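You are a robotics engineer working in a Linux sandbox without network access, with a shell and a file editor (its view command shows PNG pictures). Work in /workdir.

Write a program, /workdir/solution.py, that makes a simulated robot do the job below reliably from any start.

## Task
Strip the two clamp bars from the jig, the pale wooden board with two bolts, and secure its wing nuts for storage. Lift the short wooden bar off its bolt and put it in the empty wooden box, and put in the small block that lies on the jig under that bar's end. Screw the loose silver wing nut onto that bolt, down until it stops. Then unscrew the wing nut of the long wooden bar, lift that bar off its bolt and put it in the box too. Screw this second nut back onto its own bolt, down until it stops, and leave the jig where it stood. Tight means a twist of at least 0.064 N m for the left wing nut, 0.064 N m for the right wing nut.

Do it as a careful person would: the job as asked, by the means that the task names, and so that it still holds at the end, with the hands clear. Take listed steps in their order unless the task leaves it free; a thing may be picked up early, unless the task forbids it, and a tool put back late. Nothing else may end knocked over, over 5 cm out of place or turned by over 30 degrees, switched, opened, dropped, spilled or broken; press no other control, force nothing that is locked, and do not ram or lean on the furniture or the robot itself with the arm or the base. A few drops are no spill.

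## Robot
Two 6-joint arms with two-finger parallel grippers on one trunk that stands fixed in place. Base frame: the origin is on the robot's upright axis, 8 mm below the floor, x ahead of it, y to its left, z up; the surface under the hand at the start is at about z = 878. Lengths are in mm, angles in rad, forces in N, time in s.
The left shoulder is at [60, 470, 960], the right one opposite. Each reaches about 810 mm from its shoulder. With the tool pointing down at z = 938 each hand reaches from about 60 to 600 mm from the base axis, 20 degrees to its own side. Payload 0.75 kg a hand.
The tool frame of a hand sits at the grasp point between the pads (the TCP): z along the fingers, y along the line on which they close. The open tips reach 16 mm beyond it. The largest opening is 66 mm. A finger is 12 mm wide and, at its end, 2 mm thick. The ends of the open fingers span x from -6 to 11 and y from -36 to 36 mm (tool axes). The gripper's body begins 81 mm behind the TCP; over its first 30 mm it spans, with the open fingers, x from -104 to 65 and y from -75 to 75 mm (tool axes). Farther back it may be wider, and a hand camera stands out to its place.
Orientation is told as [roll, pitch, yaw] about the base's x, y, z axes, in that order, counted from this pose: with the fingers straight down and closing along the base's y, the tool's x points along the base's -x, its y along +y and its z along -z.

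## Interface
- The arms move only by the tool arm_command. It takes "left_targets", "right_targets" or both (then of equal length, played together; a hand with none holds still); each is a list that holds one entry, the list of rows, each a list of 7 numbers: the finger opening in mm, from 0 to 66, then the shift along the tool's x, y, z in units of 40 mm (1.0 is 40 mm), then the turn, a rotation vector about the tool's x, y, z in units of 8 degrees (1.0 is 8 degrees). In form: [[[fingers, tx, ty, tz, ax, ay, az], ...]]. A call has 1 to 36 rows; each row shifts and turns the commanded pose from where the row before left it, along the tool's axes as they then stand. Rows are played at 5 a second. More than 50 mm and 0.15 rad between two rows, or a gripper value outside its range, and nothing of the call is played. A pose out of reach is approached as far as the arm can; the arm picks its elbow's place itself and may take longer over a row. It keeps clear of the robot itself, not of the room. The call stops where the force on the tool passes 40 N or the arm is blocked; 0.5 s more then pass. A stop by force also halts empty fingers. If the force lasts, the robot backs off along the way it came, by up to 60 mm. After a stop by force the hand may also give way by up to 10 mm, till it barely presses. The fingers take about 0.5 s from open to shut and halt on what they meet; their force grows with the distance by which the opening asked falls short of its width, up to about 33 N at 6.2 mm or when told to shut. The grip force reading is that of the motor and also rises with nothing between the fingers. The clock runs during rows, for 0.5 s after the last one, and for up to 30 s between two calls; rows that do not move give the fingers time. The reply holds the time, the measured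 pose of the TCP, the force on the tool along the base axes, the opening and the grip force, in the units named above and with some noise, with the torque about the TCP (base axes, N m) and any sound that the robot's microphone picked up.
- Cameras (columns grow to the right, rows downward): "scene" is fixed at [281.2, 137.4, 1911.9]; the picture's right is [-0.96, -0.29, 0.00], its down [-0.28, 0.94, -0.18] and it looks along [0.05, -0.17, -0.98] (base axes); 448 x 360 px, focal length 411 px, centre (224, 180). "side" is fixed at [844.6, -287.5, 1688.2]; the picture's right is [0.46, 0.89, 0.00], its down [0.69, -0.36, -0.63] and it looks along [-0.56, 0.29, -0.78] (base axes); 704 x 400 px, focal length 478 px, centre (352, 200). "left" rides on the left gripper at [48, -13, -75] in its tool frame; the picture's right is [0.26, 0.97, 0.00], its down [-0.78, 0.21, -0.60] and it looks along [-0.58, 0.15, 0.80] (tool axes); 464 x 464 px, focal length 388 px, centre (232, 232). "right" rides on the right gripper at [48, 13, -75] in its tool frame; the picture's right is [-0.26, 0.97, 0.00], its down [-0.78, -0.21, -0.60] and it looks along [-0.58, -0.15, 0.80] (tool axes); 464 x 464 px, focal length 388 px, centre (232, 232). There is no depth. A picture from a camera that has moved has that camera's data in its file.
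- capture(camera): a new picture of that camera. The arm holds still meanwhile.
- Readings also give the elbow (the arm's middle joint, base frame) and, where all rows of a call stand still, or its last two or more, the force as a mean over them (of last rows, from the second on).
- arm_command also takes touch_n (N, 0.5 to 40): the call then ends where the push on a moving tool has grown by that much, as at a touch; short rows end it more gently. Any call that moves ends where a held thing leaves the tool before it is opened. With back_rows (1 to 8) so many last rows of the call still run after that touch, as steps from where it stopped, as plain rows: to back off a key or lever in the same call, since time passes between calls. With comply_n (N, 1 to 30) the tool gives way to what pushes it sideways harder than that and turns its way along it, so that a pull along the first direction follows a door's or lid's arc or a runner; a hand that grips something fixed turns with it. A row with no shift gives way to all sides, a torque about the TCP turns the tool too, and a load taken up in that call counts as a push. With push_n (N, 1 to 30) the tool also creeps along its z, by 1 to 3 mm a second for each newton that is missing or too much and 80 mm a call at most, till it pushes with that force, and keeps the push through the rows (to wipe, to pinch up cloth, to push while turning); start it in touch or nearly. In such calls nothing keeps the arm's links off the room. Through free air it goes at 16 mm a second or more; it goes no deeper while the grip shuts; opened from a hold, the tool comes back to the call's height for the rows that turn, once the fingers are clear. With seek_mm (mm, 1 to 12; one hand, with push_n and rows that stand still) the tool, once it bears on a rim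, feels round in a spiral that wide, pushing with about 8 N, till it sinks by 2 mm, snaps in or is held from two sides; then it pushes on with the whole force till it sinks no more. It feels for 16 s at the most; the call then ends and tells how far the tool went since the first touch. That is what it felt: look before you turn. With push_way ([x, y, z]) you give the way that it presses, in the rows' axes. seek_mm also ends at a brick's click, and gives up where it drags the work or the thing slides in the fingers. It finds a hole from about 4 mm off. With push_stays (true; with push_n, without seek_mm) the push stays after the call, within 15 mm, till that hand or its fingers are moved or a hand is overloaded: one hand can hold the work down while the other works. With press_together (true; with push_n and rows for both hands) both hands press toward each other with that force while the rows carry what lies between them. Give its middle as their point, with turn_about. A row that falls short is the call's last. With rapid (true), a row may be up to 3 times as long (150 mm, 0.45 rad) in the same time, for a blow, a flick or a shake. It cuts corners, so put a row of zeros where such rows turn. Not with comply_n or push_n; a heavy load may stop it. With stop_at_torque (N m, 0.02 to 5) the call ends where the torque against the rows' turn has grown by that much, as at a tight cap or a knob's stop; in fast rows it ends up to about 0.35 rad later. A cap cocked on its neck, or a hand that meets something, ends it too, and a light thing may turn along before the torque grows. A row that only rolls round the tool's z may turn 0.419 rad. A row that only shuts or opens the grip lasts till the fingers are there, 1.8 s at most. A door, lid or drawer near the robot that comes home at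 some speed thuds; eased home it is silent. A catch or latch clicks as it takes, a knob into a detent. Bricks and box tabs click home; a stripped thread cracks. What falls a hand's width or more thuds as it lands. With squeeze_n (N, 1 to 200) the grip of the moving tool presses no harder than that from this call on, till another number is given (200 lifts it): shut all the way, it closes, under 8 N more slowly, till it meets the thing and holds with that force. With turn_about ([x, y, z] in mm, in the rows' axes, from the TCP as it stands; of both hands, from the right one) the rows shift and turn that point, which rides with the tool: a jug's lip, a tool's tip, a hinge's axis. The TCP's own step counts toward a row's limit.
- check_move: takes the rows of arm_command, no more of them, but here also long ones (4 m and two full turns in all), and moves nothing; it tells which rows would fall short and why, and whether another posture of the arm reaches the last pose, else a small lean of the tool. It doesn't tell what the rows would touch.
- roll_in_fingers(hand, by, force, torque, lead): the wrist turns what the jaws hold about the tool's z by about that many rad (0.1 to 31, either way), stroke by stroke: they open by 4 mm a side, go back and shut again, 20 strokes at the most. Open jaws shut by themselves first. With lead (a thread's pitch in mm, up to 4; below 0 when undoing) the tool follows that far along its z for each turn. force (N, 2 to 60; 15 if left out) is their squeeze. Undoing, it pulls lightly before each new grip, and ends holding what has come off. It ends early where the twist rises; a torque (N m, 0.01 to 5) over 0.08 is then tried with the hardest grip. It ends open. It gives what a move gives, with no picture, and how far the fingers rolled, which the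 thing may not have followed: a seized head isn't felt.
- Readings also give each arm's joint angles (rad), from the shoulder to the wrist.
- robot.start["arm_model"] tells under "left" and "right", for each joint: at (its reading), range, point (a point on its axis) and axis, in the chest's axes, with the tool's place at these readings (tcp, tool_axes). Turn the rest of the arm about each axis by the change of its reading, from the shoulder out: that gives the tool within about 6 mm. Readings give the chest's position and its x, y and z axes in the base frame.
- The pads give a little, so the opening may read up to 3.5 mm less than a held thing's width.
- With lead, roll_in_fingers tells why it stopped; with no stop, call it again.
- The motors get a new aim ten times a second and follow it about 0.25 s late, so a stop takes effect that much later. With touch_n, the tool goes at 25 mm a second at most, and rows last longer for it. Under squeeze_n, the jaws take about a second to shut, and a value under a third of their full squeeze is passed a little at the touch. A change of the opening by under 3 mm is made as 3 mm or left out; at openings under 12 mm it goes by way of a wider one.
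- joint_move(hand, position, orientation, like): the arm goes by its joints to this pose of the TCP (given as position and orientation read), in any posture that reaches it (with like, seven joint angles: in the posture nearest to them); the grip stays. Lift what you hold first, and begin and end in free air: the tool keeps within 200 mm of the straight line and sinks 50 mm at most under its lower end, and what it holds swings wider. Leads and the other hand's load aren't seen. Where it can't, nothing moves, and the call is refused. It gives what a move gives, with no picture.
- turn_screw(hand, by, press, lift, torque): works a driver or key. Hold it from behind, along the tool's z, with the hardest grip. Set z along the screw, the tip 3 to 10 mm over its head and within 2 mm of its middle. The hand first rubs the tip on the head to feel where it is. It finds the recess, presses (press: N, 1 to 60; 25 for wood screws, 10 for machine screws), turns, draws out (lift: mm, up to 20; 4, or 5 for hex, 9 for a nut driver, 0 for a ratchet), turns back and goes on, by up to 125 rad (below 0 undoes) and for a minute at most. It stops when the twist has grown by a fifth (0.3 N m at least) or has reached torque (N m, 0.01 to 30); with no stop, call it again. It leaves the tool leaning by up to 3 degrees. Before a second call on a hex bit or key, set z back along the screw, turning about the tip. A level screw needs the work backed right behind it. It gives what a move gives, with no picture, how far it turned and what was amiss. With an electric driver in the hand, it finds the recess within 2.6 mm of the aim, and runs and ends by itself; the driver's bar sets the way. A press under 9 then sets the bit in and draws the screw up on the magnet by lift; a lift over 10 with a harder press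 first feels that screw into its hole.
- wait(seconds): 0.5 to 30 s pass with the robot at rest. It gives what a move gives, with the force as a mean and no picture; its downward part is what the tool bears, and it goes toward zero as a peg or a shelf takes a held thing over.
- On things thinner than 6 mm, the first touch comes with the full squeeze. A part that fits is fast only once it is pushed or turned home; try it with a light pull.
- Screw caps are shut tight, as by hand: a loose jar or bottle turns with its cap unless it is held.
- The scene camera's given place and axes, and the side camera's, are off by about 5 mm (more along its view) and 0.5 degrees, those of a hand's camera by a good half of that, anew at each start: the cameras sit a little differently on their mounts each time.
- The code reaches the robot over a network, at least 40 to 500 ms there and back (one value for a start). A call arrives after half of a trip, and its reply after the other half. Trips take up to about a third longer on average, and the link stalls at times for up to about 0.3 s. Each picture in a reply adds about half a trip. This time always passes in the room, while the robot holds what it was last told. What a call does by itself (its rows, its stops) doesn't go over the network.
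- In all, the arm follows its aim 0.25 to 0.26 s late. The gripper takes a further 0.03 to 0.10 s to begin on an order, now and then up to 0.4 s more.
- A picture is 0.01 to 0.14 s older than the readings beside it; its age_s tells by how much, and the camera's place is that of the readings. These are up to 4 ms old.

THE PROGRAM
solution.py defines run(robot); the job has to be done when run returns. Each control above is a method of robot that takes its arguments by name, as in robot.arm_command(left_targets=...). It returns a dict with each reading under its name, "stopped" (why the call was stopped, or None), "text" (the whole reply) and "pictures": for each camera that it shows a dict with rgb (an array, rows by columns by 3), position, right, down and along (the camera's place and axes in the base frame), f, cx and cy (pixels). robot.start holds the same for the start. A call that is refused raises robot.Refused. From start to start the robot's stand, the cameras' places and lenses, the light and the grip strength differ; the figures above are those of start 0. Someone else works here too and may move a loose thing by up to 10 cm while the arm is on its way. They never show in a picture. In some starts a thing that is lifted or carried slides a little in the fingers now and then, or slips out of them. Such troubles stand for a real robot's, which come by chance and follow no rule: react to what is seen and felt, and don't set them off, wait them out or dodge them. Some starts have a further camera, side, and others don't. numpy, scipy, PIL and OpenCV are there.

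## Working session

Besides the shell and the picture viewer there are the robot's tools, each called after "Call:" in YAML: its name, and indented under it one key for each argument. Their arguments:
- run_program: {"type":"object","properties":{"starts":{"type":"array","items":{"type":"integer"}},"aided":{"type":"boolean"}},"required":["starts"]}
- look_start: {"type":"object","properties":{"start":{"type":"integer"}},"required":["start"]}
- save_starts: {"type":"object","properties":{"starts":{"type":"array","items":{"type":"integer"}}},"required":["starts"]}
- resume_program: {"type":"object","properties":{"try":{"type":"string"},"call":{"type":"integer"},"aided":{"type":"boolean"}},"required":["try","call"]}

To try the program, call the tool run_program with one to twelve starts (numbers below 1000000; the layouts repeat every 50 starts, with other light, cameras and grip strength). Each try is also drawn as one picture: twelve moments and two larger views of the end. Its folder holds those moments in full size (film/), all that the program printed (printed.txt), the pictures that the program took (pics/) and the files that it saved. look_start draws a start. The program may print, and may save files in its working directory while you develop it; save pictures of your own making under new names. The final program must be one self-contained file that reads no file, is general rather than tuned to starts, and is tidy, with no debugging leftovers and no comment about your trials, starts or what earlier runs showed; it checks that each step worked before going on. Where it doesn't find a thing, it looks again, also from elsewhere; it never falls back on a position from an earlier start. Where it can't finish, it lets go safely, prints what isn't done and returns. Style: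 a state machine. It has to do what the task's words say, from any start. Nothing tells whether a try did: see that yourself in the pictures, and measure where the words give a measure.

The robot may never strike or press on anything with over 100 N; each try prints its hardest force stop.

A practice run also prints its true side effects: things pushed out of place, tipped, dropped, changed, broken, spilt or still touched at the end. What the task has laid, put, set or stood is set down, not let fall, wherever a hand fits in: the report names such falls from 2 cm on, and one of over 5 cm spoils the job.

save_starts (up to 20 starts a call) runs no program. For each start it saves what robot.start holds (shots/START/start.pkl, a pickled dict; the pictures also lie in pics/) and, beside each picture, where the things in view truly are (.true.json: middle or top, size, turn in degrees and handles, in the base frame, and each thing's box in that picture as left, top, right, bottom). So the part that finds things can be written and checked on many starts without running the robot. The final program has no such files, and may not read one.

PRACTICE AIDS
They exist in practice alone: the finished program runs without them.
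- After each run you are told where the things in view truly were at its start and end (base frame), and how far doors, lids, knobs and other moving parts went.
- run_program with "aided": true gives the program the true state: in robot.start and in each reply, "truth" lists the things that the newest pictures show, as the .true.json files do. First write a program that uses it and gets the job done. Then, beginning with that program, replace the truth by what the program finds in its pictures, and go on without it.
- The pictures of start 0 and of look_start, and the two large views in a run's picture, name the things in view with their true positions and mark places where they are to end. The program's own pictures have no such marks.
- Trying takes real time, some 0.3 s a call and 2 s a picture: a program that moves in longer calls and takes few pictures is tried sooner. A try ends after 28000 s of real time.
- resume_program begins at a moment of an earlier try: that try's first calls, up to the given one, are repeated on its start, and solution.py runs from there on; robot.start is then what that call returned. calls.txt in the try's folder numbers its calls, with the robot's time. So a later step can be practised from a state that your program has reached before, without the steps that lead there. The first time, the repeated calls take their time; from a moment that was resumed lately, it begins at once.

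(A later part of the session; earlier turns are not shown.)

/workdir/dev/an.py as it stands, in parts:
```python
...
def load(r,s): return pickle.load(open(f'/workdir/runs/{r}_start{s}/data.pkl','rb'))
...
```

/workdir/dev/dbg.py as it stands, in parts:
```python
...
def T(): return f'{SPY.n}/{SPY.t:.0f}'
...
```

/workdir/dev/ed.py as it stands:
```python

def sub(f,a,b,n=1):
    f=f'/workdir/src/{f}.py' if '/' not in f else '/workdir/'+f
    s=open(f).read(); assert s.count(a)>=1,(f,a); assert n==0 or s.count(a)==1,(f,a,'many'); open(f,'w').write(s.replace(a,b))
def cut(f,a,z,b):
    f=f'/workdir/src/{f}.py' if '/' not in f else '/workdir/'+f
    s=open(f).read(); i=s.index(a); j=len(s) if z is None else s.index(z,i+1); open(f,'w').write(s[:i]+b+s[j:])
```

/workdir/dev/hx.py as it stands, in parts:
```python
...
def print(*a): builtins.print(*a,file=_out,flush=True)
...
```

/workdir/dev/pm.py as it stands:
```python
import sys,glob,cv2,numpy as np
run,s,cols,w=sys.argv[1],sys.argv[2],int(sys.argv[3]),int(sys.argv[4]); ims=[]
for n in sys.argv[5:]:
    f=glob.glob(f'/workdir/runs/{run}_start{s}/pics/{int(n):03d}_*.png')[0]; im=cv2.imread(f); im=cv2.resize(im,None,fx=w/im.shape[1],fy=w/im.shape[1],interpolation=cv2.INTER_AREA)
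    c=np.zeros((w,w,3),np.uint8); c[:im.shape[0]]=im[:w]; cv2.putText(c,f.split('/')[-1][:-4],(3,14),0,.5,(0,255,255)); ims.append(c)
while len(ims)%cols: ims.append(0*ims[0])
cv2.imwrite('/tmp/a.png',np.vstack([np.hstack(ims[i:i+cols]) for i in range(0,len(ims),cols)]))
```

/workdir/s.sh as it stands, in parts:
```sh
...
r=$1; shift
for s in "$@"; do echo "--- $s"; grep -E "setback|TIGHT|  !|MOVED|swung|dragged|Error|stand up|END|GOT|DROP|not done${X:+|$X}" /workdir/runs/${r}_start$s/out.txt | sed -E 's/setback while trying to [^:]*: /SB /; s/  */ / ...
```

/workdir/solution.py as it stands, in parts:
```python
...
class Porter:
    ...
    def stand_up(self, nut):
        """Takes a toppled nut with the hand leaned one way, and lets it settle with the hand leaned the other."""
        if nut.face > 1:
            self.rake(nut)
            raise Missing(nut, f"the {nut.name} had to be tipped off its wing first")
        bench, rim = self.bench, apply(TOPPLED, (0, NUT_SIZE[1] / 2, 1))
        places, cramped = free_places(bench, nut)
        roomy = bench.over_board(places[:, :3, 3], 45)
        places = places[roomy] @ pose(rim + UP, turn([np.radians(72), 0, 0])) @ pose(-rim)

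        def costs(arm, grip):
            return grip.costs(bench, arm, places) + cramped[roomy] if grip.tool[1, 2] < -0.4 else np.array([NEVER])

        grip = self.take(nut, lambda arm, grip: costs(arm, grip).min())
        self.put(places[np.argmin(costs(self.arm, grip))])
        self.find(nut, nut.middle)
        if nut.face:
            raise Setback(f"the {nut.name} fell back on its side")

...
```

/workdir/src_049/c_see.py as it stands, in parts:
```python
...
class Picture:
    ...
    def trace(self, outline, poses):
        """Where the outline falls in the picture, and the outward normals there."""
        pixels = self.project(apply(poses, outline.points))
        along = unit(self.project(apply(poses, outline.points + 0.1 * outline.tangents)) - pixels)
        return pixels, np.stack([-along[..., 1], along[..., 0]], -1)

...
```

```bash
cd /workdir; cat runs/053_start*/out.txt | grep -aE "SHUT|slipped" | awk '/SHUT/{y=$2; n[y]++; if($5<25 || $5>31.4) m[y]++} /slipped/{s[y]++} END{for(k in n) print k, "grips",n[k],"missed",m[k]+0,"slipped",s[k]+0}'; for s in 810 8 22 40 12 33 28 17; do echo "--- $s"; grep -aE "SHUT|GOT|CYCLE|setback|RAKED|Error|  !" runs/053_start$s/out.txt | sed -E 's/setback while trying to ([a-z]*): /SB \1 /; s/(the )?right w(ing nut)? //g; s/  */ /g; s/^[0-9]+\/[0-9]+ //; s/ jig.*//; s/stopped in row//; s/\(left hand.*//' | cut -c1-90 | tr '\n' ';' | sed 's/CYCLE/\nCYCLE/g' | grep "SB\|!"; done
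```

```text
16.0 grips 24 missed 1 slipped 2
7.0 grips 52 missed 4 slipped 0
200.0 grips 24 missed 0 slipped 0
--- 810
CYCLE 3 16.0 [456.0, 280.0, 890.0] y21 t114; SHUT 7.0 l -25.0 17.9 off [-1.1 0.5 1.6] f 5.9 e7,-11,3 t114;SB up the fingers did not close on the right wing nut; SHUT 7.0 l -25.0 28.9 off [0.5 3.3 2.5] f 9.1 e2,-2,2 t114; SHUT 16.0 l -25.0 28.6 off [0.6 3.6 2.5] f 6.1 e2,-2,2 t114; ! 331 614.3 [' 5 ;SB up slipped out of the hand;GOT 16.0 3 [453.0, 283.0, 893.0] y-4 t5;
--- 8
--- 22
--- 40
CYCLE 2 200.0 [427.0, 277.0, 888.0] y-134 t116; SHUT 7.0 l -25.0 7.6 off [6.1 3.8 2.8] f 11.5 e-12,-4,-1 t108;SB up the fingers did not close on the right wing nut; SHUT 7.0 l 25.0 28.8 off [-0.8 0.2 -0.3] f 4.1 e0,0,4 t113; SHUT 200.0 l 25.0 28.1 off [-1.6 0.4 -0.5] f -0.7 e0,0,4 t113;GOT 200.0 2 [351.0, 299.0, 886.0] y51 t5;
--- 12
CYCLE 5 16.0 [395.0, 253.0, 884.0] y54 t117; SHUT 7.0 l -25.0 14.6 off [-7.9 1.4 1.5] f 11.1 e9,9,3 t118;SB up the fingers did not close on the right wing nut; SHUT 7.0 l -25.0 27.9 off [-0.3 3.6 1.4] f 1.8 e3,-1,2 t114; ! 426 882.7 [' 2 ; SHUT 16.0 l -25.0 0.0 off [-0.2 4.1 1.3] f 0.4 e-14,11,2 t116;SB up the fingers did not close on the right wing nut;RAKED left [ 11. -16. 0.] [ 3. -12. 0.] e9,-7,4 t116;SB up had to be slid clear first;GOT 16.0 3 [408.0, 204.0, 885.0] y145 t116;
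--- 33
CYCLE 4 16.0 [424.0, 239.0, 888.0] y36 t116; SHUT 7.0 l -25.0 12.8 off [-6.8 0.3 1. ] f 5.5 e8,10,4 t118;SB up the fingers did not close on the right wing nut; SHUT 7.0 l -25.0 28.5 off [-1.8 3.1 2.7] f 10.8 e4,0,1 t118; SHUT 16.0 l -25.0 28.2 off [-1.4 3.5 2.7] f 8.0 e4,0,1 t118;GOT 16.0 2 [437.0, 296.0, 894.0] y97 t5;
--- 28
--- 17
CYCLE 0 16.0 [316.0, 347.0, 891.0] y-117 t117; ! 94 165.9 [' 2 ; SHUT 7.0 l -25.0 27.7 off [-0.3 1.9 4.7] f 5.2 e6,1,2 t117; SHUT 16.0 l -25.0 27.4 off [-0.3 2. 4.7] f 7.0 e6,1,2 t118;GOT 16.0 1 [373.0, 366.0, 900.0] y-81 t5;
CYCLE 2 16.0 [374.0, 331.0, 896.0] y-126 t116; SHUT 7.0 l -25.0 26.6 off [-4.7 0.2 3.9] f 24.8 e8,-0,1 t118; SHUT 16.0 l -25.0 25.5 off [-4.7 0.2 4. ] f 23.8 e9,-0,2 t119; ! 220 389.9 [' 4 ;SB up slipped out of the hand;GOT 16.0 2 [354.0, 345.0, 898.0] y-159 t5;
```

```bash
cd /workdir && cd dev && python3 - <<'EOF'
from ed import *
sub('f_move',"        if nut.face:\n            raise Setback","        if nut.toppled:\n            raise Setback")
sub('h_job',"        if nut.face:","        if nut.toppled:")
EOF
cd .. && cat src/[a-z]_*.py > solution.py && python3 -m py_compile solution.py && cp -r src src_054 && diff <(cat src_049/[a-z]_*.py) solution.py; awk 'length>120' solution.py | wc -l; grep -n -i "truth\|open(\|pickle" solution.py; ls runs | grep -c "start9[0-9][0-9]"
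```

```text
217a218
> TOPPLED_TIPS = np.array([0.0, 3.0, 0.0])                            # the ground between its wings' tips
499c500
< OPEN, FULL_SQUEEZE = 66.0, 200.0
---
> OPEN, GENTLE_SQUEEZE, FULL_SQUEEZE = 66.0, 7.0, 200.0
762,763c763,764
<     def grip(self, opening):
<         self.send([[opening] + [0] * 6] * 2, squeeze_n=FULL_SQUEEZE)
---
>     def grip(self, opening, squeeze=FULL_SQUEEZE):
>         self.send([[opening] + [0] * 6] * 2, squeeze_n=squeeze)
886a888,891
>     def toppled(self):
>         return self.is_nut and self.face > 0
> 
>     @property
1140c1145
<         if not self.see_again(picture, thing, reach):
---
>         if not self.see_again(picture, thing, reach, support=0.37 if thing.toppled else 0.45):
1192c1197,1198
<     tool is the hand's pose in the thing's frame. For a toppled nut the fingertips go right down to the ground.
---
>     tool is the hand's pose in the thing's frame. For a toppled nut the fingertips go right down to the ground,
>     and shut gently at first, since a hard squeeze on the slant of its wings would shoot it away.
1199a1206
>         self.squeezes = [GENTLE_SQUEEZE, FULL_SQUEEZE] if thing.toppled else [FULL_SQUEEZE]
1205,1206c1212,1213
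<         if thing.is_nut and thing.face:
<             self.tool = pose(-lowest * (0, 1, 1)) @ tool
---
>         if thing.toppled:
>             self.tool = pose(TOPPLED_TIPS - lowest * (0, 1, 1)) @ tool
1224c1231
<     axes = [0] if thing.is_nut and thing.face else [axis for axis in (0, 1) if thing.size[axis] + PLAY < OPEN]
---
>     axes = [0] if thing.toppled else [axis for axis in (0, 1) if thing.size[axis] + PLAY < OPEN]
1483,1486c1490,1494
<         arm.grip(0)
<         if not -4 < arm.opening - grip.width < 2:
<             arm.grip(grip.width + PLAY)
<             raise Missing(thing, f"the fingers did not close on the {thing.name}")
---
>         for squeeze in grip.squeezes:
>             arm.grip(0, squeeze)
>             if not -4 < arm.opening - grip.width < 2:
>                 arm.grip(grip.width + PLAY)
>                 raise Missing(thing, f"the fingers did not close on the {thing.name}")
1630c1638
<         if nut.face:
---
>         if nut.toppled:
2096c2104
<         if nut.face:
---
>         if nut.toppled:
0
0
```

Call:
run_program:
  starts: [910,904,906,912,913,916,919,921,922,924,925,928]

```text
start 910: the program ran to its end; ended at 1826 s after 1193 calls; force stops 1, the hardest at 40 N; side effects: none; picture: runs/054_start910/film.png
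truly, at the start (base frame, mm): short hold-down bar middle [439.0, 52.0, 902.0], turned -27.0 degrees; kit box top [492.0, -141.0, 873.0], turned -86.0 degrees; heel block middle [455.0, 27.0, 891.0], turned -56.0 degrees; small parts jig middle [445.0, 187.0, 903.0], turned -86.0 degrees; long hold-down bar middle [440.0, 154.0, 890.0], turned -32.0 degrees; right wing nut middle [355.0, -51.0, 876.0], turned -86.0 degrees; left wing nut middle [441.0, 152.0, 919.0], turned -86.0 degrees; kit box middle [492.0, -141.0, 898.0], turned -86.0 degrees
truly, at the end (base frame, mm): short hold-down bar middle [520.0, -183.0, 879.0], turned -86.0 degrees; kit box top [489.0, -142.0, 873.0], turned -86.0 degrees; heel block middle [519.0, -94.0, 880.0], turned 94.0 degrees; small parts jig middle [447.0, 186.0, 903.0], turned -89.0 degrees; long hold-down bar middle [468.0, -128.0, 879.0], turned -86.0 degrees; left wing nut middle [442.0, 152.0, 918.0], turned 11.0 degrees; kit box middle [489.0, -142.0, 898.0], turned -86.0 degrees; right wing nut middle [431.0, 53.0, 917.0], turned -46.0 degrees; pine offcut middle [645.0, -290.0, 875.0], turned -129.0 degrees

start 904: the program ran to its end; ended at 2039 s after 1321 calls; force stops 0; side effects: none; picture: runs/054_start904/film.png
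truly, at the start (base frame, mm): short hold-down bar middle [392.0, 8.0, 912.0], turned -29.0 degrees; kit box top [439.0, -187.0, 883.0], turned -88.0 degrees; heel block middle [407.0, -18.0, 902.0], turned -57.0 degrees; small parts jig middle [402.0, 142.0, 913.0], turned -88.0 degrees; long hold-down bar middle [395.0, 110.0, 900.0], turned -34.0 degrees; right wing nut middle [305.0, -92.0, 886.0], turned -88.0 degrees; left wing nut middle [397.0, 107.0, 929.0], turned -88.0 degrees; kit box middle [439.0, -187.0, 908.0], turned -88.0 degrees; pine offcut middle [586.0, -251.0, 886.0], turned -123.0 degrees; pine offcut middle [594.0, -295.0, 886.0], turned -6.0 degrees
truly, at the end (base frame, mm): short hold-down bar middle [465.0, -227.0, 889.0], turned -89.0 degrees; kit box top [435.0, -187.0, 883.0], turned -87.0 degrees; heel block middle [464.0, -125.0, 891.0], turned -85.0 degrees; small parts jig middle [400.0, 143.0, 913.0], turned -88.0 degrees; long hold-down bar middle [415.0, -180.0, 889.0], turned 92.0 degrees; kit box middle [435.0, -187.0, 908.0], turned -87.0 degrees; left wing nut middle [395.0, 108.0, 929.0], turned -10.0 degrees; pine offcut middle [586.0, -251.0, 886.0], turned -123.0 degrees; right wing nut middle [384.0, 9.0, 928.0], turned 109.0 degrees; sanding block middle [603.0, -520.0, 893.0], turned -80.0 degrees
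setback while trying to put the long bar in the box: the long bar slipped out of the hand
setback while trying to put the long bar in the box: the long bar slipped out of the hand
setback while trying to screw the second nut back down: the left wing nut sits askew in the hand

start 906: the program ran to its end; ended at 1971 s after 1188 calls; force stops 0; side effects: none; picture: runs/054_start906/film.png
truly, at the start (base frame, mm): short hold-down bar middle [395.0, 3.0, 909.0], turned -27.0 degrees; kit box top [447.0, -190.0, 879.0], turned -86.0 degrees; heel block middle [411.0, -21.0, 898.0], turned -56.0 degrees; small parts jig middle [402.0, 138.0, 909.0], turned -86.0 degrees; long hold-down bar middle [396.0, 105.0, 896.0], turned -32.0 degrees; left wing nut middle [398.0, 103.0, 925.0], turned -86.0 degrees; right wing nut middle [310.0, -99.0, 883.0], turned -86.0 degrees; kit box middle [447.0, -190.0, 904.0], turned -86.0 degrees; pine offcut middle [596.0, -250.0, 882.0], turned -121.0 degrees
truly, at the end (base frame, mm): short hold-down bar middle [481.0, -231.0, 886.0], turned -86.0 degrees; kit box top [447.0, -190.0, 879.0], turned -86.0 degrees; heel block middle [480.0, -144.0, 887.0], turned -86.0 degrees; small parts jig middle [396.0, 141.0, 909.0], turned -87.0 degrees; long hold-down bar middle [428.0, -190.0, 886.0], turned 95.0 degrees; kit box middle [447.0, -190.0, 904.0], turned -86.0 degrees; left wing nut middle [391.0, 106.0, 925.0], turned -3.0 degrees; pine offcut middle [605.0, -294.0, 882.0], turned -5.0 degrees; pine offcut middle [596.0, -250.0, 882.0], turned -121.0 degrees; right wing nut middle [383.0, 7.0, 924.0], turned -52.0 degrees; sanding block middle [620.0, -519.0, 889.0], turned -78.0 degrees

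start 912: the program ran to its end; ended at 1772 s after 1082 calls; force stops 0; side effects: none; picture: runs/054_start912/film.png
truly, at the start (base frame, mm): short hold-down bar middle [376.0, 19.0, 897.0], turned -30.0 degrees; kit box top [419.0, -176.0, 867.0], turned -89.0 degrees; heel block middle [391.0, -6.0, 886.0], turned -59.0 degrees; small parts jig middle [390.0, 153.0, 897.0], turned -89.0 degrees; long hold-down bar middle [383.0, 121.0, 884.0], turned -35.0 degrees; left wing nut middle [384.0, 119.0, 913.0], turned -89.0 degrees; right wing nut middle [287.0, -79.0, 871.0], turned -89.0 degrees; kit box middle [419.0, -176.0, 892.0], turned -89.0 degrees; pine offcut middle [564.0, -243.0, 870.0], turned -124.0 degrees; pine offcut middle [572.0, -288.0, 870.0], turned -8.0 degrees; pine offcut middle [564.0, -333.0, 870.0], turned -132.0 degrees
truly, at the end (base frame, mm): short hold-down bar middle [446.0, -211.0, 874.0], turned 91.0 degrees; kit box top [417.0, -176.0, 867.0], turned -89.0 degrees; heel block middle [448.0, -117.0, 875.0], turned -89.0 degrees; small parts jig middle [391.0, 154.0, 897.0], turned -89.0 degrees; long hold-down bar middle [399.0, -176.0, 874.0], turned -89.0 degrees; kit box middle [417.0, -176.0, 892.0], turned -89.0 degrees; left wing nut middle [385.0, 119.0, 913.0], turned 6.0 degrees; pine offcut middle [564.0, -333.0, 870.0], turned -132.0 degrees; pine offcut middle [572.0, -288.0, 870.0], turned -8.0 degrees; pine offcut middle [564.0, -243.0, 870.0], turned -124.0 degrees; sanding block middle [576.0, -513.0, 877.0], turned -81.0 degrees; right wing nut middle [374.0, 21.0, 912.0], turned 112.0 degrees

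start 913: the program ran to its end; ended at 1740 s after 1184 calls; force stops 0; side effects: none; picture: runs/054_start913/film.png
truly, at the start (base frame, mm): short hold-down bar middle [366.0, 29.0, 895.0], turned -34.0 degrees; kit box top [395.0, -169.0, 866.0], turned -93.0 degrees; heel block middle [379.0, 3.0, 884.0], turned -63.0 degrees; small parts jig middle [388.0, 162.0, 895.0], turned -93.0 degrees; long hold-down bar middle [379.0, 130.0, 883.0], turned -39.0 degrees; left wing nut middle [380.0, 128.0, 911.0], turned -93.0 degrees; right wing nut middle [270.0, -63.0, 869.0], turned -93.0 degrees; kit box middle [395.0, -169.0, 891.0], turned -93.0 degrees; pine offcut middle [536.0, -246.0, 868.0], turned -128.0 degrees; pine offcut middle [540.0, -291.0, 868.0], turned -12.0 degrees; pine offcut middle [529.0, -335.0, 868.0], turned -136.0 degrees
truly, at the end (base frame, mm): short hold-down bar middle [413.0, -213.0, 872.0], turned -93.0 degrees; kit box top [391.0, -170.0, 866.0], turned -93.0 degrees; heel block middle [420.0, -126.0, 873.0], turned -92.0 degrees; small parts jig middle [382.0, 159.0, 895.0], turned -92.0 degrees; long hold-down bar middle [371.0, -153.0, 872.0], turned -92.0 degrees; kit box middle [391.0, -170.0, 891.0], turned -93.0 degrees; left wing nut middle [375.0, 125.0, 911.0], turned -4.0 degrees; pine offcut middle [529.0, -335.0, 868.0], turned -136.0 degrees; pine offcut middle [540.0, -291.0, 868.0], turned -12.0 degrees; pine offcut middle [536.0, -246.0, 868.0], turned -128.0 degrees; sanding block middle [529.0, -516.0, 876.0], turned -85.0 degrees; right wing nut middle [358.0, 27.0, 910.0], turned 119.0 degrees
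setback while trying to screw the loose nut down: the right wing nut sits askew in the hand

start 916: the program ran to its end; ended at 2070 s after 1302 calls; force stops 0; side effects: none; picture: runs/054_start916/film.png
truly, at the start (base frame, mm): short hold-down bar middle [384.0, -57.0, 900.0], turned -35.0 degrees; kit box top [411.0, -256.0, 870.0], turned -94.0 degrees; heel block middle [397.0, -84.0, 889.0], turned -63.0 degrees; small parts jig middle [408.0, 75.0, 900.0], turned -94.0 degrees; long hold-down bar middle [399.0, 44.0, 887.0], turned -40.0 degrees; right wing nut middle [287.0, -148.0, 874.0], turned -94.0 degrees; kit box middle [411.0, -256.0, 895.0], turned -94.0 degrees; left wing nut middle [400.0, 41.0, 916.0], turned -94.0 degrees; pine offcut middle [550.0, -334.0, 873.0], turned -129.0 degrees; pine offcut middle [553.0, -383.0, 875.0], turned -12.0 degrees; pine offcut middle [542.0, -424.0, 873.0], turned -137.0 degrees
truly, at the end (base frame, mm): short hold-down bar middle [438.0, -298.0, 877.0], turned -93.0 degrees; kit box top [410.0, -256.0, 870.0], turned -94.0 degrees; heel block middle [444.0, -198.0, 878.0], turned -94.0 degrees; small parts jig middle [408.0, 76.0, 900.0], turned -96.0 degrees; long hold-down bar middle [391.0, -242.0, 877.0], turned -93.0 degrees; kit box middle [410.0, -256.0, 895.0], turned -94.0 degrees; pine offcut middle [553.0, -383.0, 875.0], turned -12.0 degrees; pine offcut middle [542.0, -424.0, 873.0], turned -137.0 degrees; pine offcut middle [550.0, -334.0, 873.0], turned -129.0 degrees; right wing nut middle [375.0, -54.0, 915.0], turned -92.0 degrees; left wing nut middle [398.0, 42.0, 916.0], turned 13.0 degrees; sanding block middle [540.0, -604.0, 880.0], turned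 -86.0 degrees
setback while trying to screw the loose nut down: the right wing nut sits askew in the hand
setback while trying to screw the second nut back down: the left wing nut sits askew in the hand
setback while trying to screw the second nut back down: the left wing nut sits askew in the hand
setback while trying to screw the second nut back down: the left wing nut sits askew in the hand
setback while trying to screw the second nut back down: the left wing nut sits askew in the hand

start 919: the program ran to its end; ended at 1844 s after 1203 calls; force stops 0; side effects: none; picture: runs/054_start919/film.png
truly, at the start (base frame, mm): short hold-down bar middle [376.0, -14.0, 912.0], turned -31.0 degrees; kit box top [416.0, -209.0, 883.0], turned -90.0 degrees; heel block middle [390.0, -39.0, 901.0], turned -59.0 degrees; small parts jig middle [391.0, 120.0, 913.0], turned -90.0 degrees; long hold-down bar middle [383.0, 88.0, 900.0], turned -36.0 degrees; left wing nut middle [385.0, 86.0, 929.0], turned -90.0 degrees; right wing nut middle [286.0, -110.0, 886.0], turned -90.0 degrees; kit box middle [416.0, -209.0, 908.0], turned -90.0 degrees; pine offcut middle [558.0, -276.0, 888.0], turned -125.0 degrees; pine offcut middle [568.0, -323.0, 885.0], turned -8.0 degrees; pine offcut middle [559.0, -368.0, 885.0], turned -133.0 degrees
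truly, at the end (base frame, mm): short hold-down bar middle [443.0, -248.0, 889.0], turned 93.0 degrees; kit box top [415.0, -210.0, 883.0], turned -89.0 degrees; heel block middle [446.0, -153.0, 890.0], turned -89.0 degrees; small parts jig middle [384.0, 120.0, 913.0], turned -88.0 degrees; long hold-down bar middle [398.0, -201.0, 889.0], turned 91.0 degrees; kit box middle [415.0, -210.0, 908.0], turned -89.0 degrees; left wing nut middle [379.0, 85.0, 929.0], turned 32.0 degrees; pine offcut middle [559.0, -368.0, 885.0], turned -133.0 degrees; pine offcut middle [568.0, -323.0, 885.0], turned -8.0 degrees; pine offcut middle [558.0, -276.0, 888.0], turned -125.0 degrees; right wing nut middle [370.0, -13.0, 927.0], turned -103.0 degrees; sanding block middle [569.0, -548.0, 893.0], turned -82.0 degrees

start 921: the program ran to its end; ended at 1952 s after 1081 calls; force stops 0; side effects: none; picture: runs/054_start921/film.png
truly, at the start (base frame, mm): short hold-down bar middle [371.0, 41.0, 903.0], turned -28.0 degrees; kit box top [421.0, -153.0, 874.0], turned -87.0 degrees; heel block middle [387.0, 16.0, 893.0], turned -57.0 degrees; small parts jig middle [380.0, 175.0, 904.0], turned -87.0 degrees; long hold-down bar middle [374.0, 143.0, 891.0], turned -33.0 degrees; left wing nut middle [376.0, 140.0, 920.0], turned -87.0 degrees; right wing nut middle [286.0, -60.0, 877.0], turned -87.0 degrees; kit box middle [421.0, -153.0, 899.0], turned -87.0 degrees; pine offcut middle [570.0, -212.0, 880.0], turned 148.0 degrees; pine offcut middle [577.0, -260.0, 876.0], turned -6.0 degrees; pine offcut middle [574.0, -301.0, 884.0], turned 140.0 degrees
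truly, at the end (base frame, mm): short hold-down bar middle [449.0, -112.0, 880.0], turned -89.0 degrees; kit box top [421.0, -155.0, 874.0], turned -87.0 degrees; heel block middle [461.0, -224.0, 881.0], turned -84.0 degrees; small parts jig middle [381.0, 178.0, 904.0], turned -89.0 degrees; long hold-down bar middle [405.0, -159.0, 880.0], turned -79.0 degrees; left wing nut middle [375.0, 143.0, 920.0], turned 32.0 degrees; kit box middle [421.0, -155.0, 899.0], turned -87.0 degrees; right wing nut middle [363.0, 45.0, 919.0], turned -21.0 degrees; pine offcut middle [574.0, -301.0, 884.0], turned 140.0 degrees; pine offcut middle [577.0, -260.0, 876.0], turned -6.0 degrees; pine offcut middle [570.0, -212.0, 880.0], turned 148.0 degrees

start 922: the program ran to its end; ended at 2471 s after 1319 calls; force stops 0; side effects: none; picture: runs/054_start922/film.png
truly, at the start (base frame, mm): short hold-down bar middle [388.0, 37.0, 911.0], turned -27.0 degrees; kit box top [441.0, -155.0, 882.0], turned -86.0 degrees; heel block middle [404.0, 13.0, 900.0], turned -55.0 degrees; small parts jig middle [394.0, 172.0, 911.0], turned -86.0 degrees; long hold-down bar middle [388.0, 139.0, 898.0], turned -32.0 degrees; left wing nut middle [390.0, 137.0, 927.0], turned -86.0 degrees; right wing nut middle [304.0, -65.0, 885.0], turned -86.0 degrees; kit box middle [441.0, -155.0, 907.0], turned -86.0 degrees; pine offcut middle [588.0, -213.0, 886.0], turned -121.0 degrees; pine offcut middle [600.0, -259.0, 884.0], turned -4.0 degrees; pine offcut middle [592.0, -302.0, 886.0], turned -129.0 degrees
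truly, at the end (base frame, mm): short hold-down bar middle [474.0, -194.0, 888.0], turned -85.0 degrees; kit box top [444.0, -155.0, 882.0], turned -86.0 degrees; heel block middle [473.0, -94.0, 889.0], turned -84.0 degrees; small parts jig middle [391.0, 172.0, 911.0], turned -86.0 degrees; long hold-down bar middle [420.0, -142.0, 888.0], turned -85.0 degrees; left wing nut middle [388.0, 137.0, 927.0], turned 25.0 degrees; kit box middle [444.0, -155.0, 907.0], turned -86.0 degrees; right wing nut middle [382.0, 38.0, 926.0], turned 128.0 degrees; pine offcut middle [600.0, -259.0, 884.0], turned -4.0 degrees; pine offcut middle [588.0, -213.0, 886.0], turned -121.0 degrees; sanding block middle [617.0, -483.0, 892.0], turned -78.0 degrees
setback while trying to screw the loose nut down: the right wing nut sits askew in the hand
setback while trying to put the long bar in the box: the long bar slipped out of the hand
setback while trying to screw the second nut back down: the left wing nut is no longer where it was

start 924: the program ran to its end; ended at 2012 s after 1265 calls; force stops 0; side effects: none; picture: runs/054_start924/film.png
truly, at the start (base frame, mm): short hold-down bar middle [399.0, 16.0, 904.0], turned -36.0 degrees; kit box top [422.0, -182.0, 875.0], turned -95.0 degrees; heel block middle [411.0, -10.0, 893.0], turned -64.0 degrees; small parts jig middle [426.0, 149.0, 904.0], turned -95.0 degrees; long hold-down bar middle [415.0, 117.0, 891.0], turned -41.0 degrees; right wing nut middle [301.0, -72.0, 878.0], turned -95.0 degrees; left wing nut middle [417.0, 115.0, 920.0], turned -95.0 degrees; kit box middle [422.0, -182.0, 900.0], turned -95.0 degrees; pine offcut middle [560.0, -263.0, 877.0], turned -130.0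 degrees; pine offcut middle [559.0, -308.0, 883.0], turned -103.0 degrees; pine offcut middle [554.0, -350.0, 885.0], turned 132.0 degrees
truly, at the end (base frame, mm): short hold-down bar middle [453.0, -148.0, 881.0], turned -95.0 degrees; kit box top [423.0, -182.0, 875.0], turned -95.0 degrees; heel block middle [450.0, -244.0, 882.0], turned -96.0 degrees; small parts jig middle [417.0, 148.0, 904.0], turned -93.0 degrees; long hold-down bar middle [401.0, -185.0, 881.0], turned -95.0 degrees; kit box middle [423.0, -182.0, 900.0], turned -95.0 degrees; left wing nut middle [410.0, 114.0, 920.0], turned 20.0 degrees; pine offcut middle [554.0, -350.0, 885.0], turned 132.0 degrees; pine offcut middle [559.0, -308.0, 883.0], turned -103.0 degrees; pine offcut middle [560.0, -263.0, 877.0], turned -130.0 degrees; sanding block middle [545.0, -533.0, 885.0], turned -87.0 degrees; right wing nut middle [392.0, 16.0, 919.0], turned 104.0 degrees
setback while trying to screw the second nut back down: the left wing nut sits askew in the hand

start 925: the program ran to its end; ended at 1463 s after 498 calls; force stops 0; side effects: wing nut is still touched; picture: runs/054_start925/film.png
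truly, at the start (base frame, mm): short hold-down bar middle [356.0, -11.0, 901.0], turned -33.0 degrees; kit box top [390.0, -208.0, 872.0], turned -92.0 degrees; heel block middle [370.0, -37.0, 891.0], turned -61.0 degrees; small parts jig middle [376.0, 123.0, 902.0], turned -92.0 degrees; long hold-down bar middle [367.0, 91.0, 889.0], turned -38.0 degrees; kit box middle [390.0, -208.0, 897.0], turned -92.0 degrees; left wing nut middle [369.0, 88.0, 918.0], turned -92.0 degrees; right wing nut middle [263.0, -105.0, 875.0], turned -92.0 degrees; pine offcut middle [530.0, -280.0, 877.0], turned -127.0 degrees; pine offcut middle [537.0, -327.0, 874.0], turned -10.0 degrees; pine offcut middle [531.0, -368.0, 882.0], turned 135.0 degrees
truly, at the end (base frame, mm): short hold-down bar middle [413.0, -246.0, 878.0], turned -92.0 degrees; kit box top [390.0, -208.0, 872.0], turned -92.0 degrees; heel block middle [418.0, -131.0, 879.0], turned -89.0 degrees; small parts jig middle [379.0, 120.0, 902.0], turned -91.0 degrees; long hold-down bar middle [373.0, 88.0, 889.0], turned -37.0 degrees; kit box middle [390.0, -208.0, 897.0], turned -92.0 degrees; pine offcut middle [531.0, -368.0, 882.0], turned 135.0 degrees; pine offcut middle [537.0, -327.0, 874.0], turned -10.0 degrees; left wing nut middle [373.0, 86.0, 918.0], turned -91.0 degrees; pine offcut middle [530.0, -280.0, 877.0], turned -127.0 degrees; sanding block middle [531.0, -552.0, 882.0], turned -84.0 degrees
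truly, parts that move: sander switch turns from -22 (shut) to 22 (open) degrees: -22 at the start, -22 to -22 on the way, -22 at the end
setback while trying to screw the loose nut down: the right wing nut has twisted in the hand
setback while trying to screw the loose nut down: the right wing nut slipped out of the hand
setback while trying to screw the loose nut down: the right wing nut had to be tipped off its wing first
setback while trying to screw the loose nut down: the right wing nut is nowhere to be seen
setback while trying to screw the loose nut down: the right wing nut had to be tipped off its wing first
setback while trying to screw the loose nut down: the right wing nut is nowhere to be seen
setback while trying to screw the loose nut down: the right wing nut is nowhere to be seen
setback while trying to screw the loose nut down: the right wing nut is nowhere to be seen
setback while trying to screw the loose nut down: the right wing nut had to be slid clear first
setback while trying to screw the loose nut down: the right wing nut had to be tipped off its wing first
not done: screw the loose nut down
not done: unscrew the long bar's nut
not done: put the long bar in the box
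not done: screw the second nut back down
not done: leave the jig where it stood

start 928: the program ran to its end; ended at 1623 s after 1108 calls; force stops 0; side effects: none; picture: runs/054_start928/film.png
truly, at the start (base frame, mm): short hold-down bar middle [419.0, 83.0, 908.0], turned -28.0 degrees; kit box top [469.0, -110.0, 879.0], turned -87.0 degrees; heel block middle [435.0, 59.0, 897.0], turned -57.0 degrees; small parts jig middle [428.0, 218.0, 909.0], turned -87.0 degrees; long hold-down bar middle [422.0, 186.0, 896.0], turned -33.0 degrees; left wing nut middle [423.0, 183.0, 925.0], turned -87.0 degrees; right wing nut middle [333.0, -18.0, 882.0], turned -87.0 degrees; kit box middle [469.0, -110.0, 904.0], turned -87.0 degrees; pine offcut middle [616.0, -172.0, 881.0], turned -122.0 degrees; pine offcut middle [625.0, -217.0, 881.0], turned -6.0 degrees
truly, at the end (base frame, mm): short hold-down bar middle [491.0, -148.0, 885.0], turned 89.0 degrees; kit box top [463.0, -112.0, 879.0], turned -88.0 degrees; heel block middle [489.0, -51.0, 886.0], turned -87.0 degrees; small parts jig middle [425.0, 222.0, 909.0], turned -85.0 degrees; long hold-down bar middle [441.0, -97.0, 885.0], turned -87.0 degrees; left wing nut middle [422.0, 187.0, 925.0], turned 63.0 degrees; right wing nut middle [418.0, 88.0, 923.0], turned 180.0 degrees; kit box middle [463.0, -112.0, 904.0], turned -88.0 degrees; pine offcut middle [619.0, -262.0, 881.0], turned -130.0 degrees; sanding block middle [637.0, -441.0, 889.0], turned -79.0 degrees; pine offcut middle [625.0, -217.0, 881.0], turned -6.0 degrees
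```

```bash
cd /workdir; ls runs/054_start925/pics | grep png | sort -n | head -62 | tail -42 | tr '\n' ' '
```

```text
079_right.png 080_scene.png 082_right.png 085_right.png 087_right.png 090_right.png 094_right.png 101_scene.png 103_right.png 112_right.png 113_scene.png 115_right.png 117_right.png 120_right.png 123_right.png 125_right.png 130_left.png 133_right.png 136_right.png 138_right.png 142_right.png 155_right.png 160_right.png 173_scene.png 177_right.png 179_right.png 182_right.png 184_right.png 195_scene.png 199_right.png 201_right.png 203_right.png 206_right.png 208_right.png 210_right.png 215_left.png 217_left.png 220_right.png 224_left.png 226_left.png 230_right.png 232_right.png 
```

```bash
cd /workdir && python3 dev/pm.py 054 925 3 464 142 155 160 177 182 184; sed -n 135,168p runs/054_start925/calls.txt | tr '\n' ';'
```

```text
135 293.1 s capture;136 296.5 s arm_command;137 297.5 s arm_command;138 298.5 s arm_command;139 299.6 s arm_command;140 301.0 s arm_command;141 302.0 s arm_command;142 304.7 s arm_command;143 307.5 s arm_command;144 309.1 s arm_command;145 310.4 s arm_command;146 311.8 s arm_command;147 312.1 s capture;148 315.0 s arm_command;149 321.4 s arm_command;150 322.9 s arm_command;151 323.2 s capture;152 326.3 s arm_command;153 326.6 s capture;154 330.8 s arm_command;155 331.1 s capture;156 339.8 s arm_command;157 340.1 s capture;158 343.8 s arm_command;159 345.5 s arm_command;160 347.1 s arm_command;161 348.3 s arm_command;162 349.7 s arm_command;163 350.7 s arm_command;164 353.1 s arm_command;165 355.7 s arm_command;166 357.7 s arm_command;167 358.1 s capture;168 361.3 s arm_command;
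```

View /tmp/a.png

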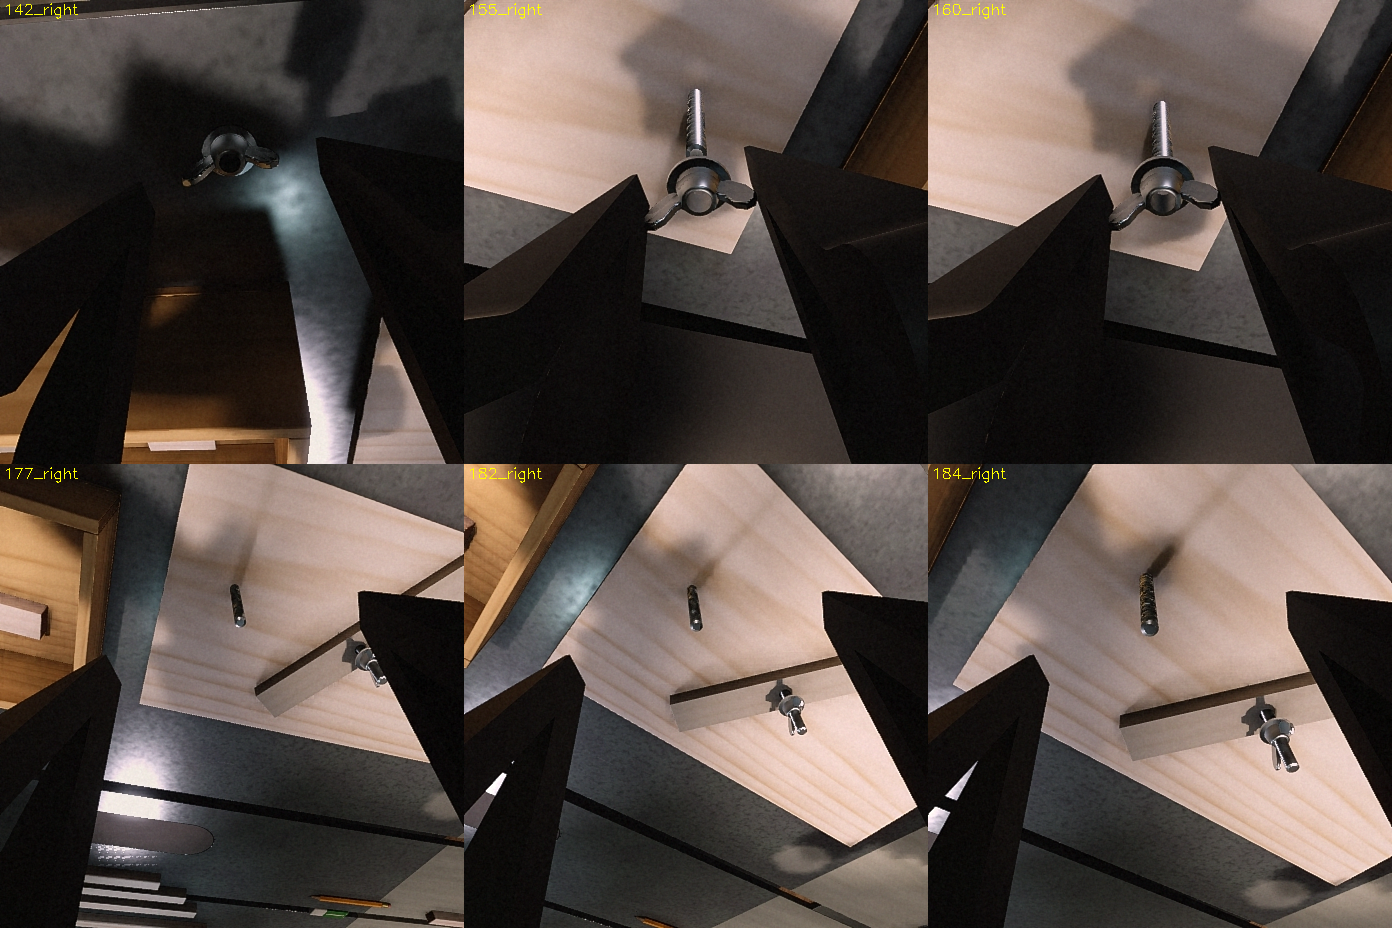

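```bash
cd /workdir && sed -n 92,132p runs/054_start925/calls.txt | tr '\n' ';'; ls runs/054_start925/film; python3 - <<'EOF'
import json
for n in (155,160):
    d=json.load(open(f'/workdir/runs/054_start925/pics/{n}_right.json')); print(d)
EOF
grep -a -B6 -A3 "twisted in the hand" runs/0[34]*/out.txt | cut -c1-150 | sed 's/runs.//; s/_start/:/; s/.out.txt//' | head -50
```

```text
92 196.3 s arm_command;93 196.6 s capture;94 197.8 s capture;95 204.8 s arm_command;96 205.0 s capture;97 208.0 s arm_command;98 208.4 s capture;99 212.3 s arm_command;100 212.6 s capture;101 221.2 s arm_command;102 221.4 s capture;103 228.5 s arm_command;104 228.8 s capture;105 232.6 s arm_command;106 235.4 s arm_command;107 236.8 s arm_command;108 237.2 s capture;109 244.7 s arm_command;110 247.3 s arm_command;111 247.6 s capture;112 253.9 s arm_command;113 254.2 s capture;114 257.2 s arm_command;115 257.6 s capture;116 259.4 s arm_command;117 260.8 s arm_command;118 262.0 s arm_command;119 262.3 s capture;120 264.5 s arm_command;121 265.4 s arm_command;122 266.8 s arm_command;123 269.2 s arm_command;124 276.7 s arm_command;125 279.8 s arm_command;126 281.6 s arm_command;127 283.1 s arm_command;128 285.5 s arm_command;129 286.9 s arm_command;130 287.2 s capture;131 289.8 s arm_command;132 290.8 s arm_command;00_0s.png
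01_60s.png
02_107s.png
03_166s.png
04_254s.png
05_382s.png
06_544s.png
07_763s.png
08_917s.png
09_1122s.png
10_1265s.png
11_1463s.png
{'position': [388.4, 11.6, 1043.6], 'right': [0.3635, -0.9308, 0.0371], 'down': [-0.7902, -0.2871, 0.5415], 'along': [-0.4933, -0.2262, -0.8399], 'f': 388.5, 'cx': 232.0, 'cy': 232.0, 'age_s': 0.028}
{'position': [389.2, 11.8, 1031.7], 'right': [0.3576, -0.933, 0.0397], 'down': [-0.7958, -0.2824, 0.5357], 'along': [-0.4886, -0.2232, -0.8434], 'f': 388.5, 'cx': 232.0, 'cy': 232.0, 'age_s': 0.016}
```

View /workdir/runs/054_start925/film.png

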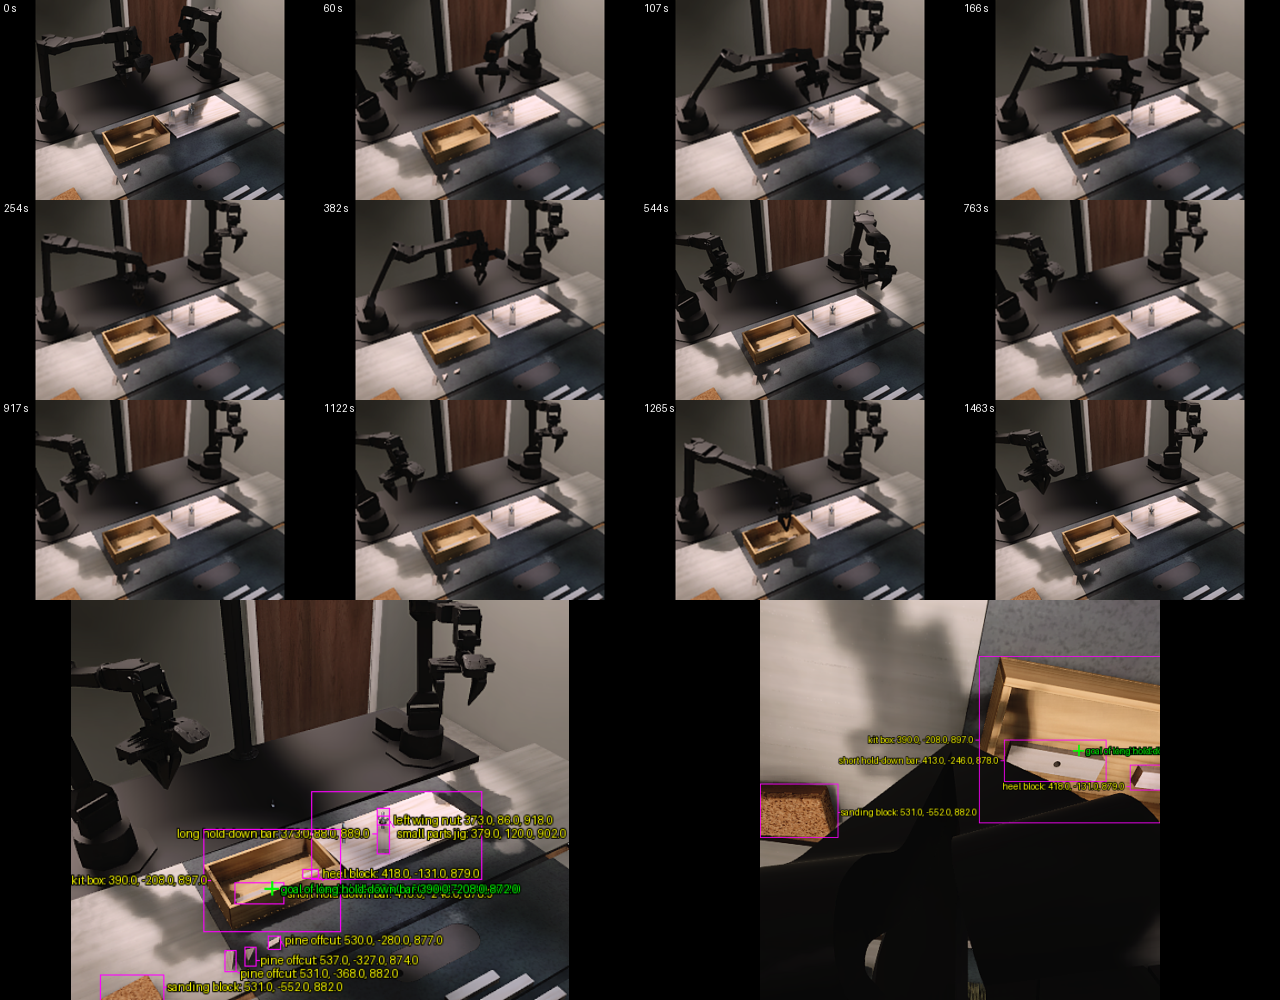

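```bash
cd /workdir/dev && cat > po.py <<'EOF'
import pickle,glob,sys,numpy as np
np.set_printoptions(suppress=True,linewidth=200,precision=1)
B={'left':[-4.6,-34.7,0],'right':[-18,-132.8,0]}
rows=[]
for d in sorted(sum((glob.glob(f'/workdir/runs/{r}_*') for r in sys.argv[1:]),[])):
    try: T=pickle.load(open(d+'/trace.pkl','rb'))
    except Exception: continue
    for i,e in enumerate(T):
        st=e['st']
        if 'put_on' in st and st[st.index('put_on')+1]=='lower' and 'line_up' in T[i-1]['st']:
            j=i
            while j+1<len(T) and 'put_on' in T[j+1]['st'] and T[j+1]['st'][T[j+1]['st'].index('put_on')+1]=='lower': j+=1
            a,b=T[i-1],T[j]; Ji=np.linalg.inv(b['jig']); pa,pb=[(Ji@x['tool']@[0,0,18,1])[:3] for x in(a,b)]
            side=min(B,key=lambda k:np.linalg.norm((pa-B[k])[:2])); nm=side+' wing nut'
            Na,Nb=a['truth'][nm],b['truth'][nm]; c=T[j+1] if j+1<len(T) else b
            rows.append([*(pa-B[side])[2:],*(pb-pa),*(np.subtract(Nb['centre'],Na['centre'])),Nb['tilt']-Na['tilt'],b['o']-a['o'],b['f'][2]-a['f'][2],j-i+1,c['truth'][nm]['tilt']-5,c['o']-a['o'],b['stretch']])
            r=rows[-1]
            if abs(r[7])>2 or abs(r[8])>.5 or np.hypot(r[1],r[2])>2.2 or abs(r[11])>3 or abs(r[12])>1: print(d[-12:],e['n'],side[0],e['side'][0],np.array(r))
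R=np.array(rows); print(len(R),'h0 dx dy dz | true dxyz | dtilt dopen dF calls tiltAfter openAfter stretch')
for q in(0,5,50,95,100): print(q,np.percentile(R,q,axis=0))
EOF
python3 po.py 046 047 048; cd ..; grep -c . runs/050_start814/printed.txt; cat runs/050_start814/printed.txt | cut -c24-; ls runs/050_start814/pics | grep png | sort -n | tr '\n' ' ' | sed 's/.png//g; s/_left/l/g; s/_right/r/g; s/_scene/S/g'
```

```text
4
 put the short bar in the box: the short bar slipped out of the hand
 screw the second nut back down: the left wing nut is not where it should be on its bolt
 screw the second nut back down: the left wing nut has twisted in the hand
 screw the second nut back down: the left wing nut slipped out of the hand
000l 000r 000S 000_side 004S 007r 009r 012r 016l 018l 019S 020S 022l 026l 041l 044l 050l 061l 073r 079r 089S 093r 096r 098r 101r 107r 119S 121r 132r 133S 135r 137r 140r 145l 151l 160l 171r 178r 189S 191r 200r 201S 203r 205r 207r 210r 212r 214r 216r 221r 229r 241l 249l 261l 267l 277l 280l 283l 291l 306l 312l 327l 332l 350l 355l 370l 381l 391l 400l 410l 420l 430l 439l 450l 459l 471l 480l 489l 499l 528l 545l 562l 580l 597l 598S 602l 605l 619l 627l 640l 651l 661l 671l 676l 692l 697l 712l 726l 737l 749l 756l 767l 782l 796l 806l 811l 822l 836l 845l 856l 868l 883l 893l 902l 913l 922l 932l 935l 937l 940l 945l 950S 954l 956l 961l 970l 980r 985r 994S 996r 1005r 1006S 1010l 1012l 1016l 1029l 1034l 1043l 1045l 1048l 1053l 1054l 1055S 1061l 1063l 1065l 1067l 1069l 1073l 1084l 1093l 1095l 1097l 1101l 1114l 1119l 1133S 1137l 1139l 1141l 1143l 1145l 1147l 1149l 1151l 1153l 1156l 1158l 1160l 1164l 1178l 1184l 1193l 1196l 1204l 1214l 1223l 1233l 1243l 1253l 1263l 1272l 1282l 1291l 1300l 1310l 1320l 1329l 1344l 1353l 1364l 1379l 1384l 1398l 1426l 1443l 1462l 1484l 1502l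 1508l 1511l 1523l 1534l 1537l 1551l Traceback (most recent call last):
  File "/workdir/dev/po.py", line 12, in <module>
    while j+1<len(T) and 'put_on' in T[j+1]['st'] and T[j+1]['st'][T[j+1]['st'].index('put_on')+1]=='lower': j+=1
                                                      ~~~~~~~~~~~~^^^^^^^^^^^^^^^^^^^^^^^^^^^^^^^^
IndexError: list index out of range
```

```bash
cd /workdir/dev && sed -i "s/    for i,e in enumerate(T):/    for e in T: e['st']=e['st']+['.']\n    for i,e in enumerate(T):/" po.py && python3 po.py 046 047 048; cd ..; python3 dev/pm.py 050 814 4 380 1029 1034 1043 1053 1054 1101 1114 1119
```

```text
046_start510 185 r l [ 59.5   2.1  -1.   -2.6   1.    0.   -2.    1.    0.   17.5   4.    0.    0.  586.1]
046_start510 873 l l [ 62.2  -0.6   0.1  -1.    0.    0.   -1.   -3.    0.    3.1   4.    0.    0.  525.9]
046_start511 127 r r [ 67.7  -2.1  -2.6  -9.3  -1.   -2.   -9.    0.    0.    6.    2.    0.    0.  576.7]
046_start511 145 r r [ 60.3   0.2  -0.6  -0.2   0.   -1.   -1.   -3.    0.   -9.3   4.   -1.    0.  579.1]
046_start565 930 l l [ 62.9   1.1  -0.4  -6.8   3.   -3.   -6.   14.    0.    4.9   4.    0.   -0.3 573.5]
046_start573 190 r r [ 59.6   2.5   0.6  -1.5   3.    0.   -2.    0.    0.   -0.1   4.   -1.   -0.9 585.2]
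047_start640 195 r l [ 58.6   1.6  -1.7  -0.9   2.   -1.   -1.    1.    0.    6.5   4.    0.    0.  562.8]
048_start604 845 l l [ 58.7  -0.1   1.4  -1.7   0.    1.   -2.   -3.    0.   13.4   4.    0.    0.  513.8]
048_start615 220 r r [ 64.7   2.5  -0.8  -6.3   4.   -1.   -7.   -3.    0.    9.5   4.   -1.    0.  594.8]
048_start620 196 r l [ 62.5  -1.1   2.6  -3.8  -1.    3.   -4.    0.    0.   -6.5   2.    0.    0.  583.1]
048_start651 143 r l [ 70.   -0.4   0.9  -6.6   0.    1.   -6.    1.    0.   14.4   4.   12.    0.  523.3]
048_start653 153 r l [ 69.7  -2.1   1.8  -8.6  -2.    2.   -8.   -1.    0.   -1.7   3.    0.    0.  527.3]
048_start669 145 r r [ 58.7   2.2  -0.2  -0.2   2.    0.    0.    1.    0.   -1.4   4.    0.    0.  582.9]
75 h0 dx dy dz | true dxyz | dtilt dopen dF calls tiltAfter openAfter stretch
0 [ 56.5  -2.1  -2.6  -9.5  -2.   -3.  -10.   -3.   -0.3 -13.6   2.   -1.   -0.9 445.4]
5 [ 58.   -0.9  -1.6  -8.8  -1.   -1.3  -8.3  -2.3   0.   -8.4   2.   -1.   -0.3 461.5]
50 [ 63.    0.4  -0.   -5.2   1.    0.   -5.    0.    0.    6.2   4.    0.    0.  560.6]
95 [ 68.4   1.9   1.6  -0.1   2.    1.    0.    1.    0.   16.7   4.    0.    0.  585.5]
100 [ 70.    2.5   2.6   0.8   4.    3.    1.   14.    0.   22.3   4.   12.    0.  598. ]
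```

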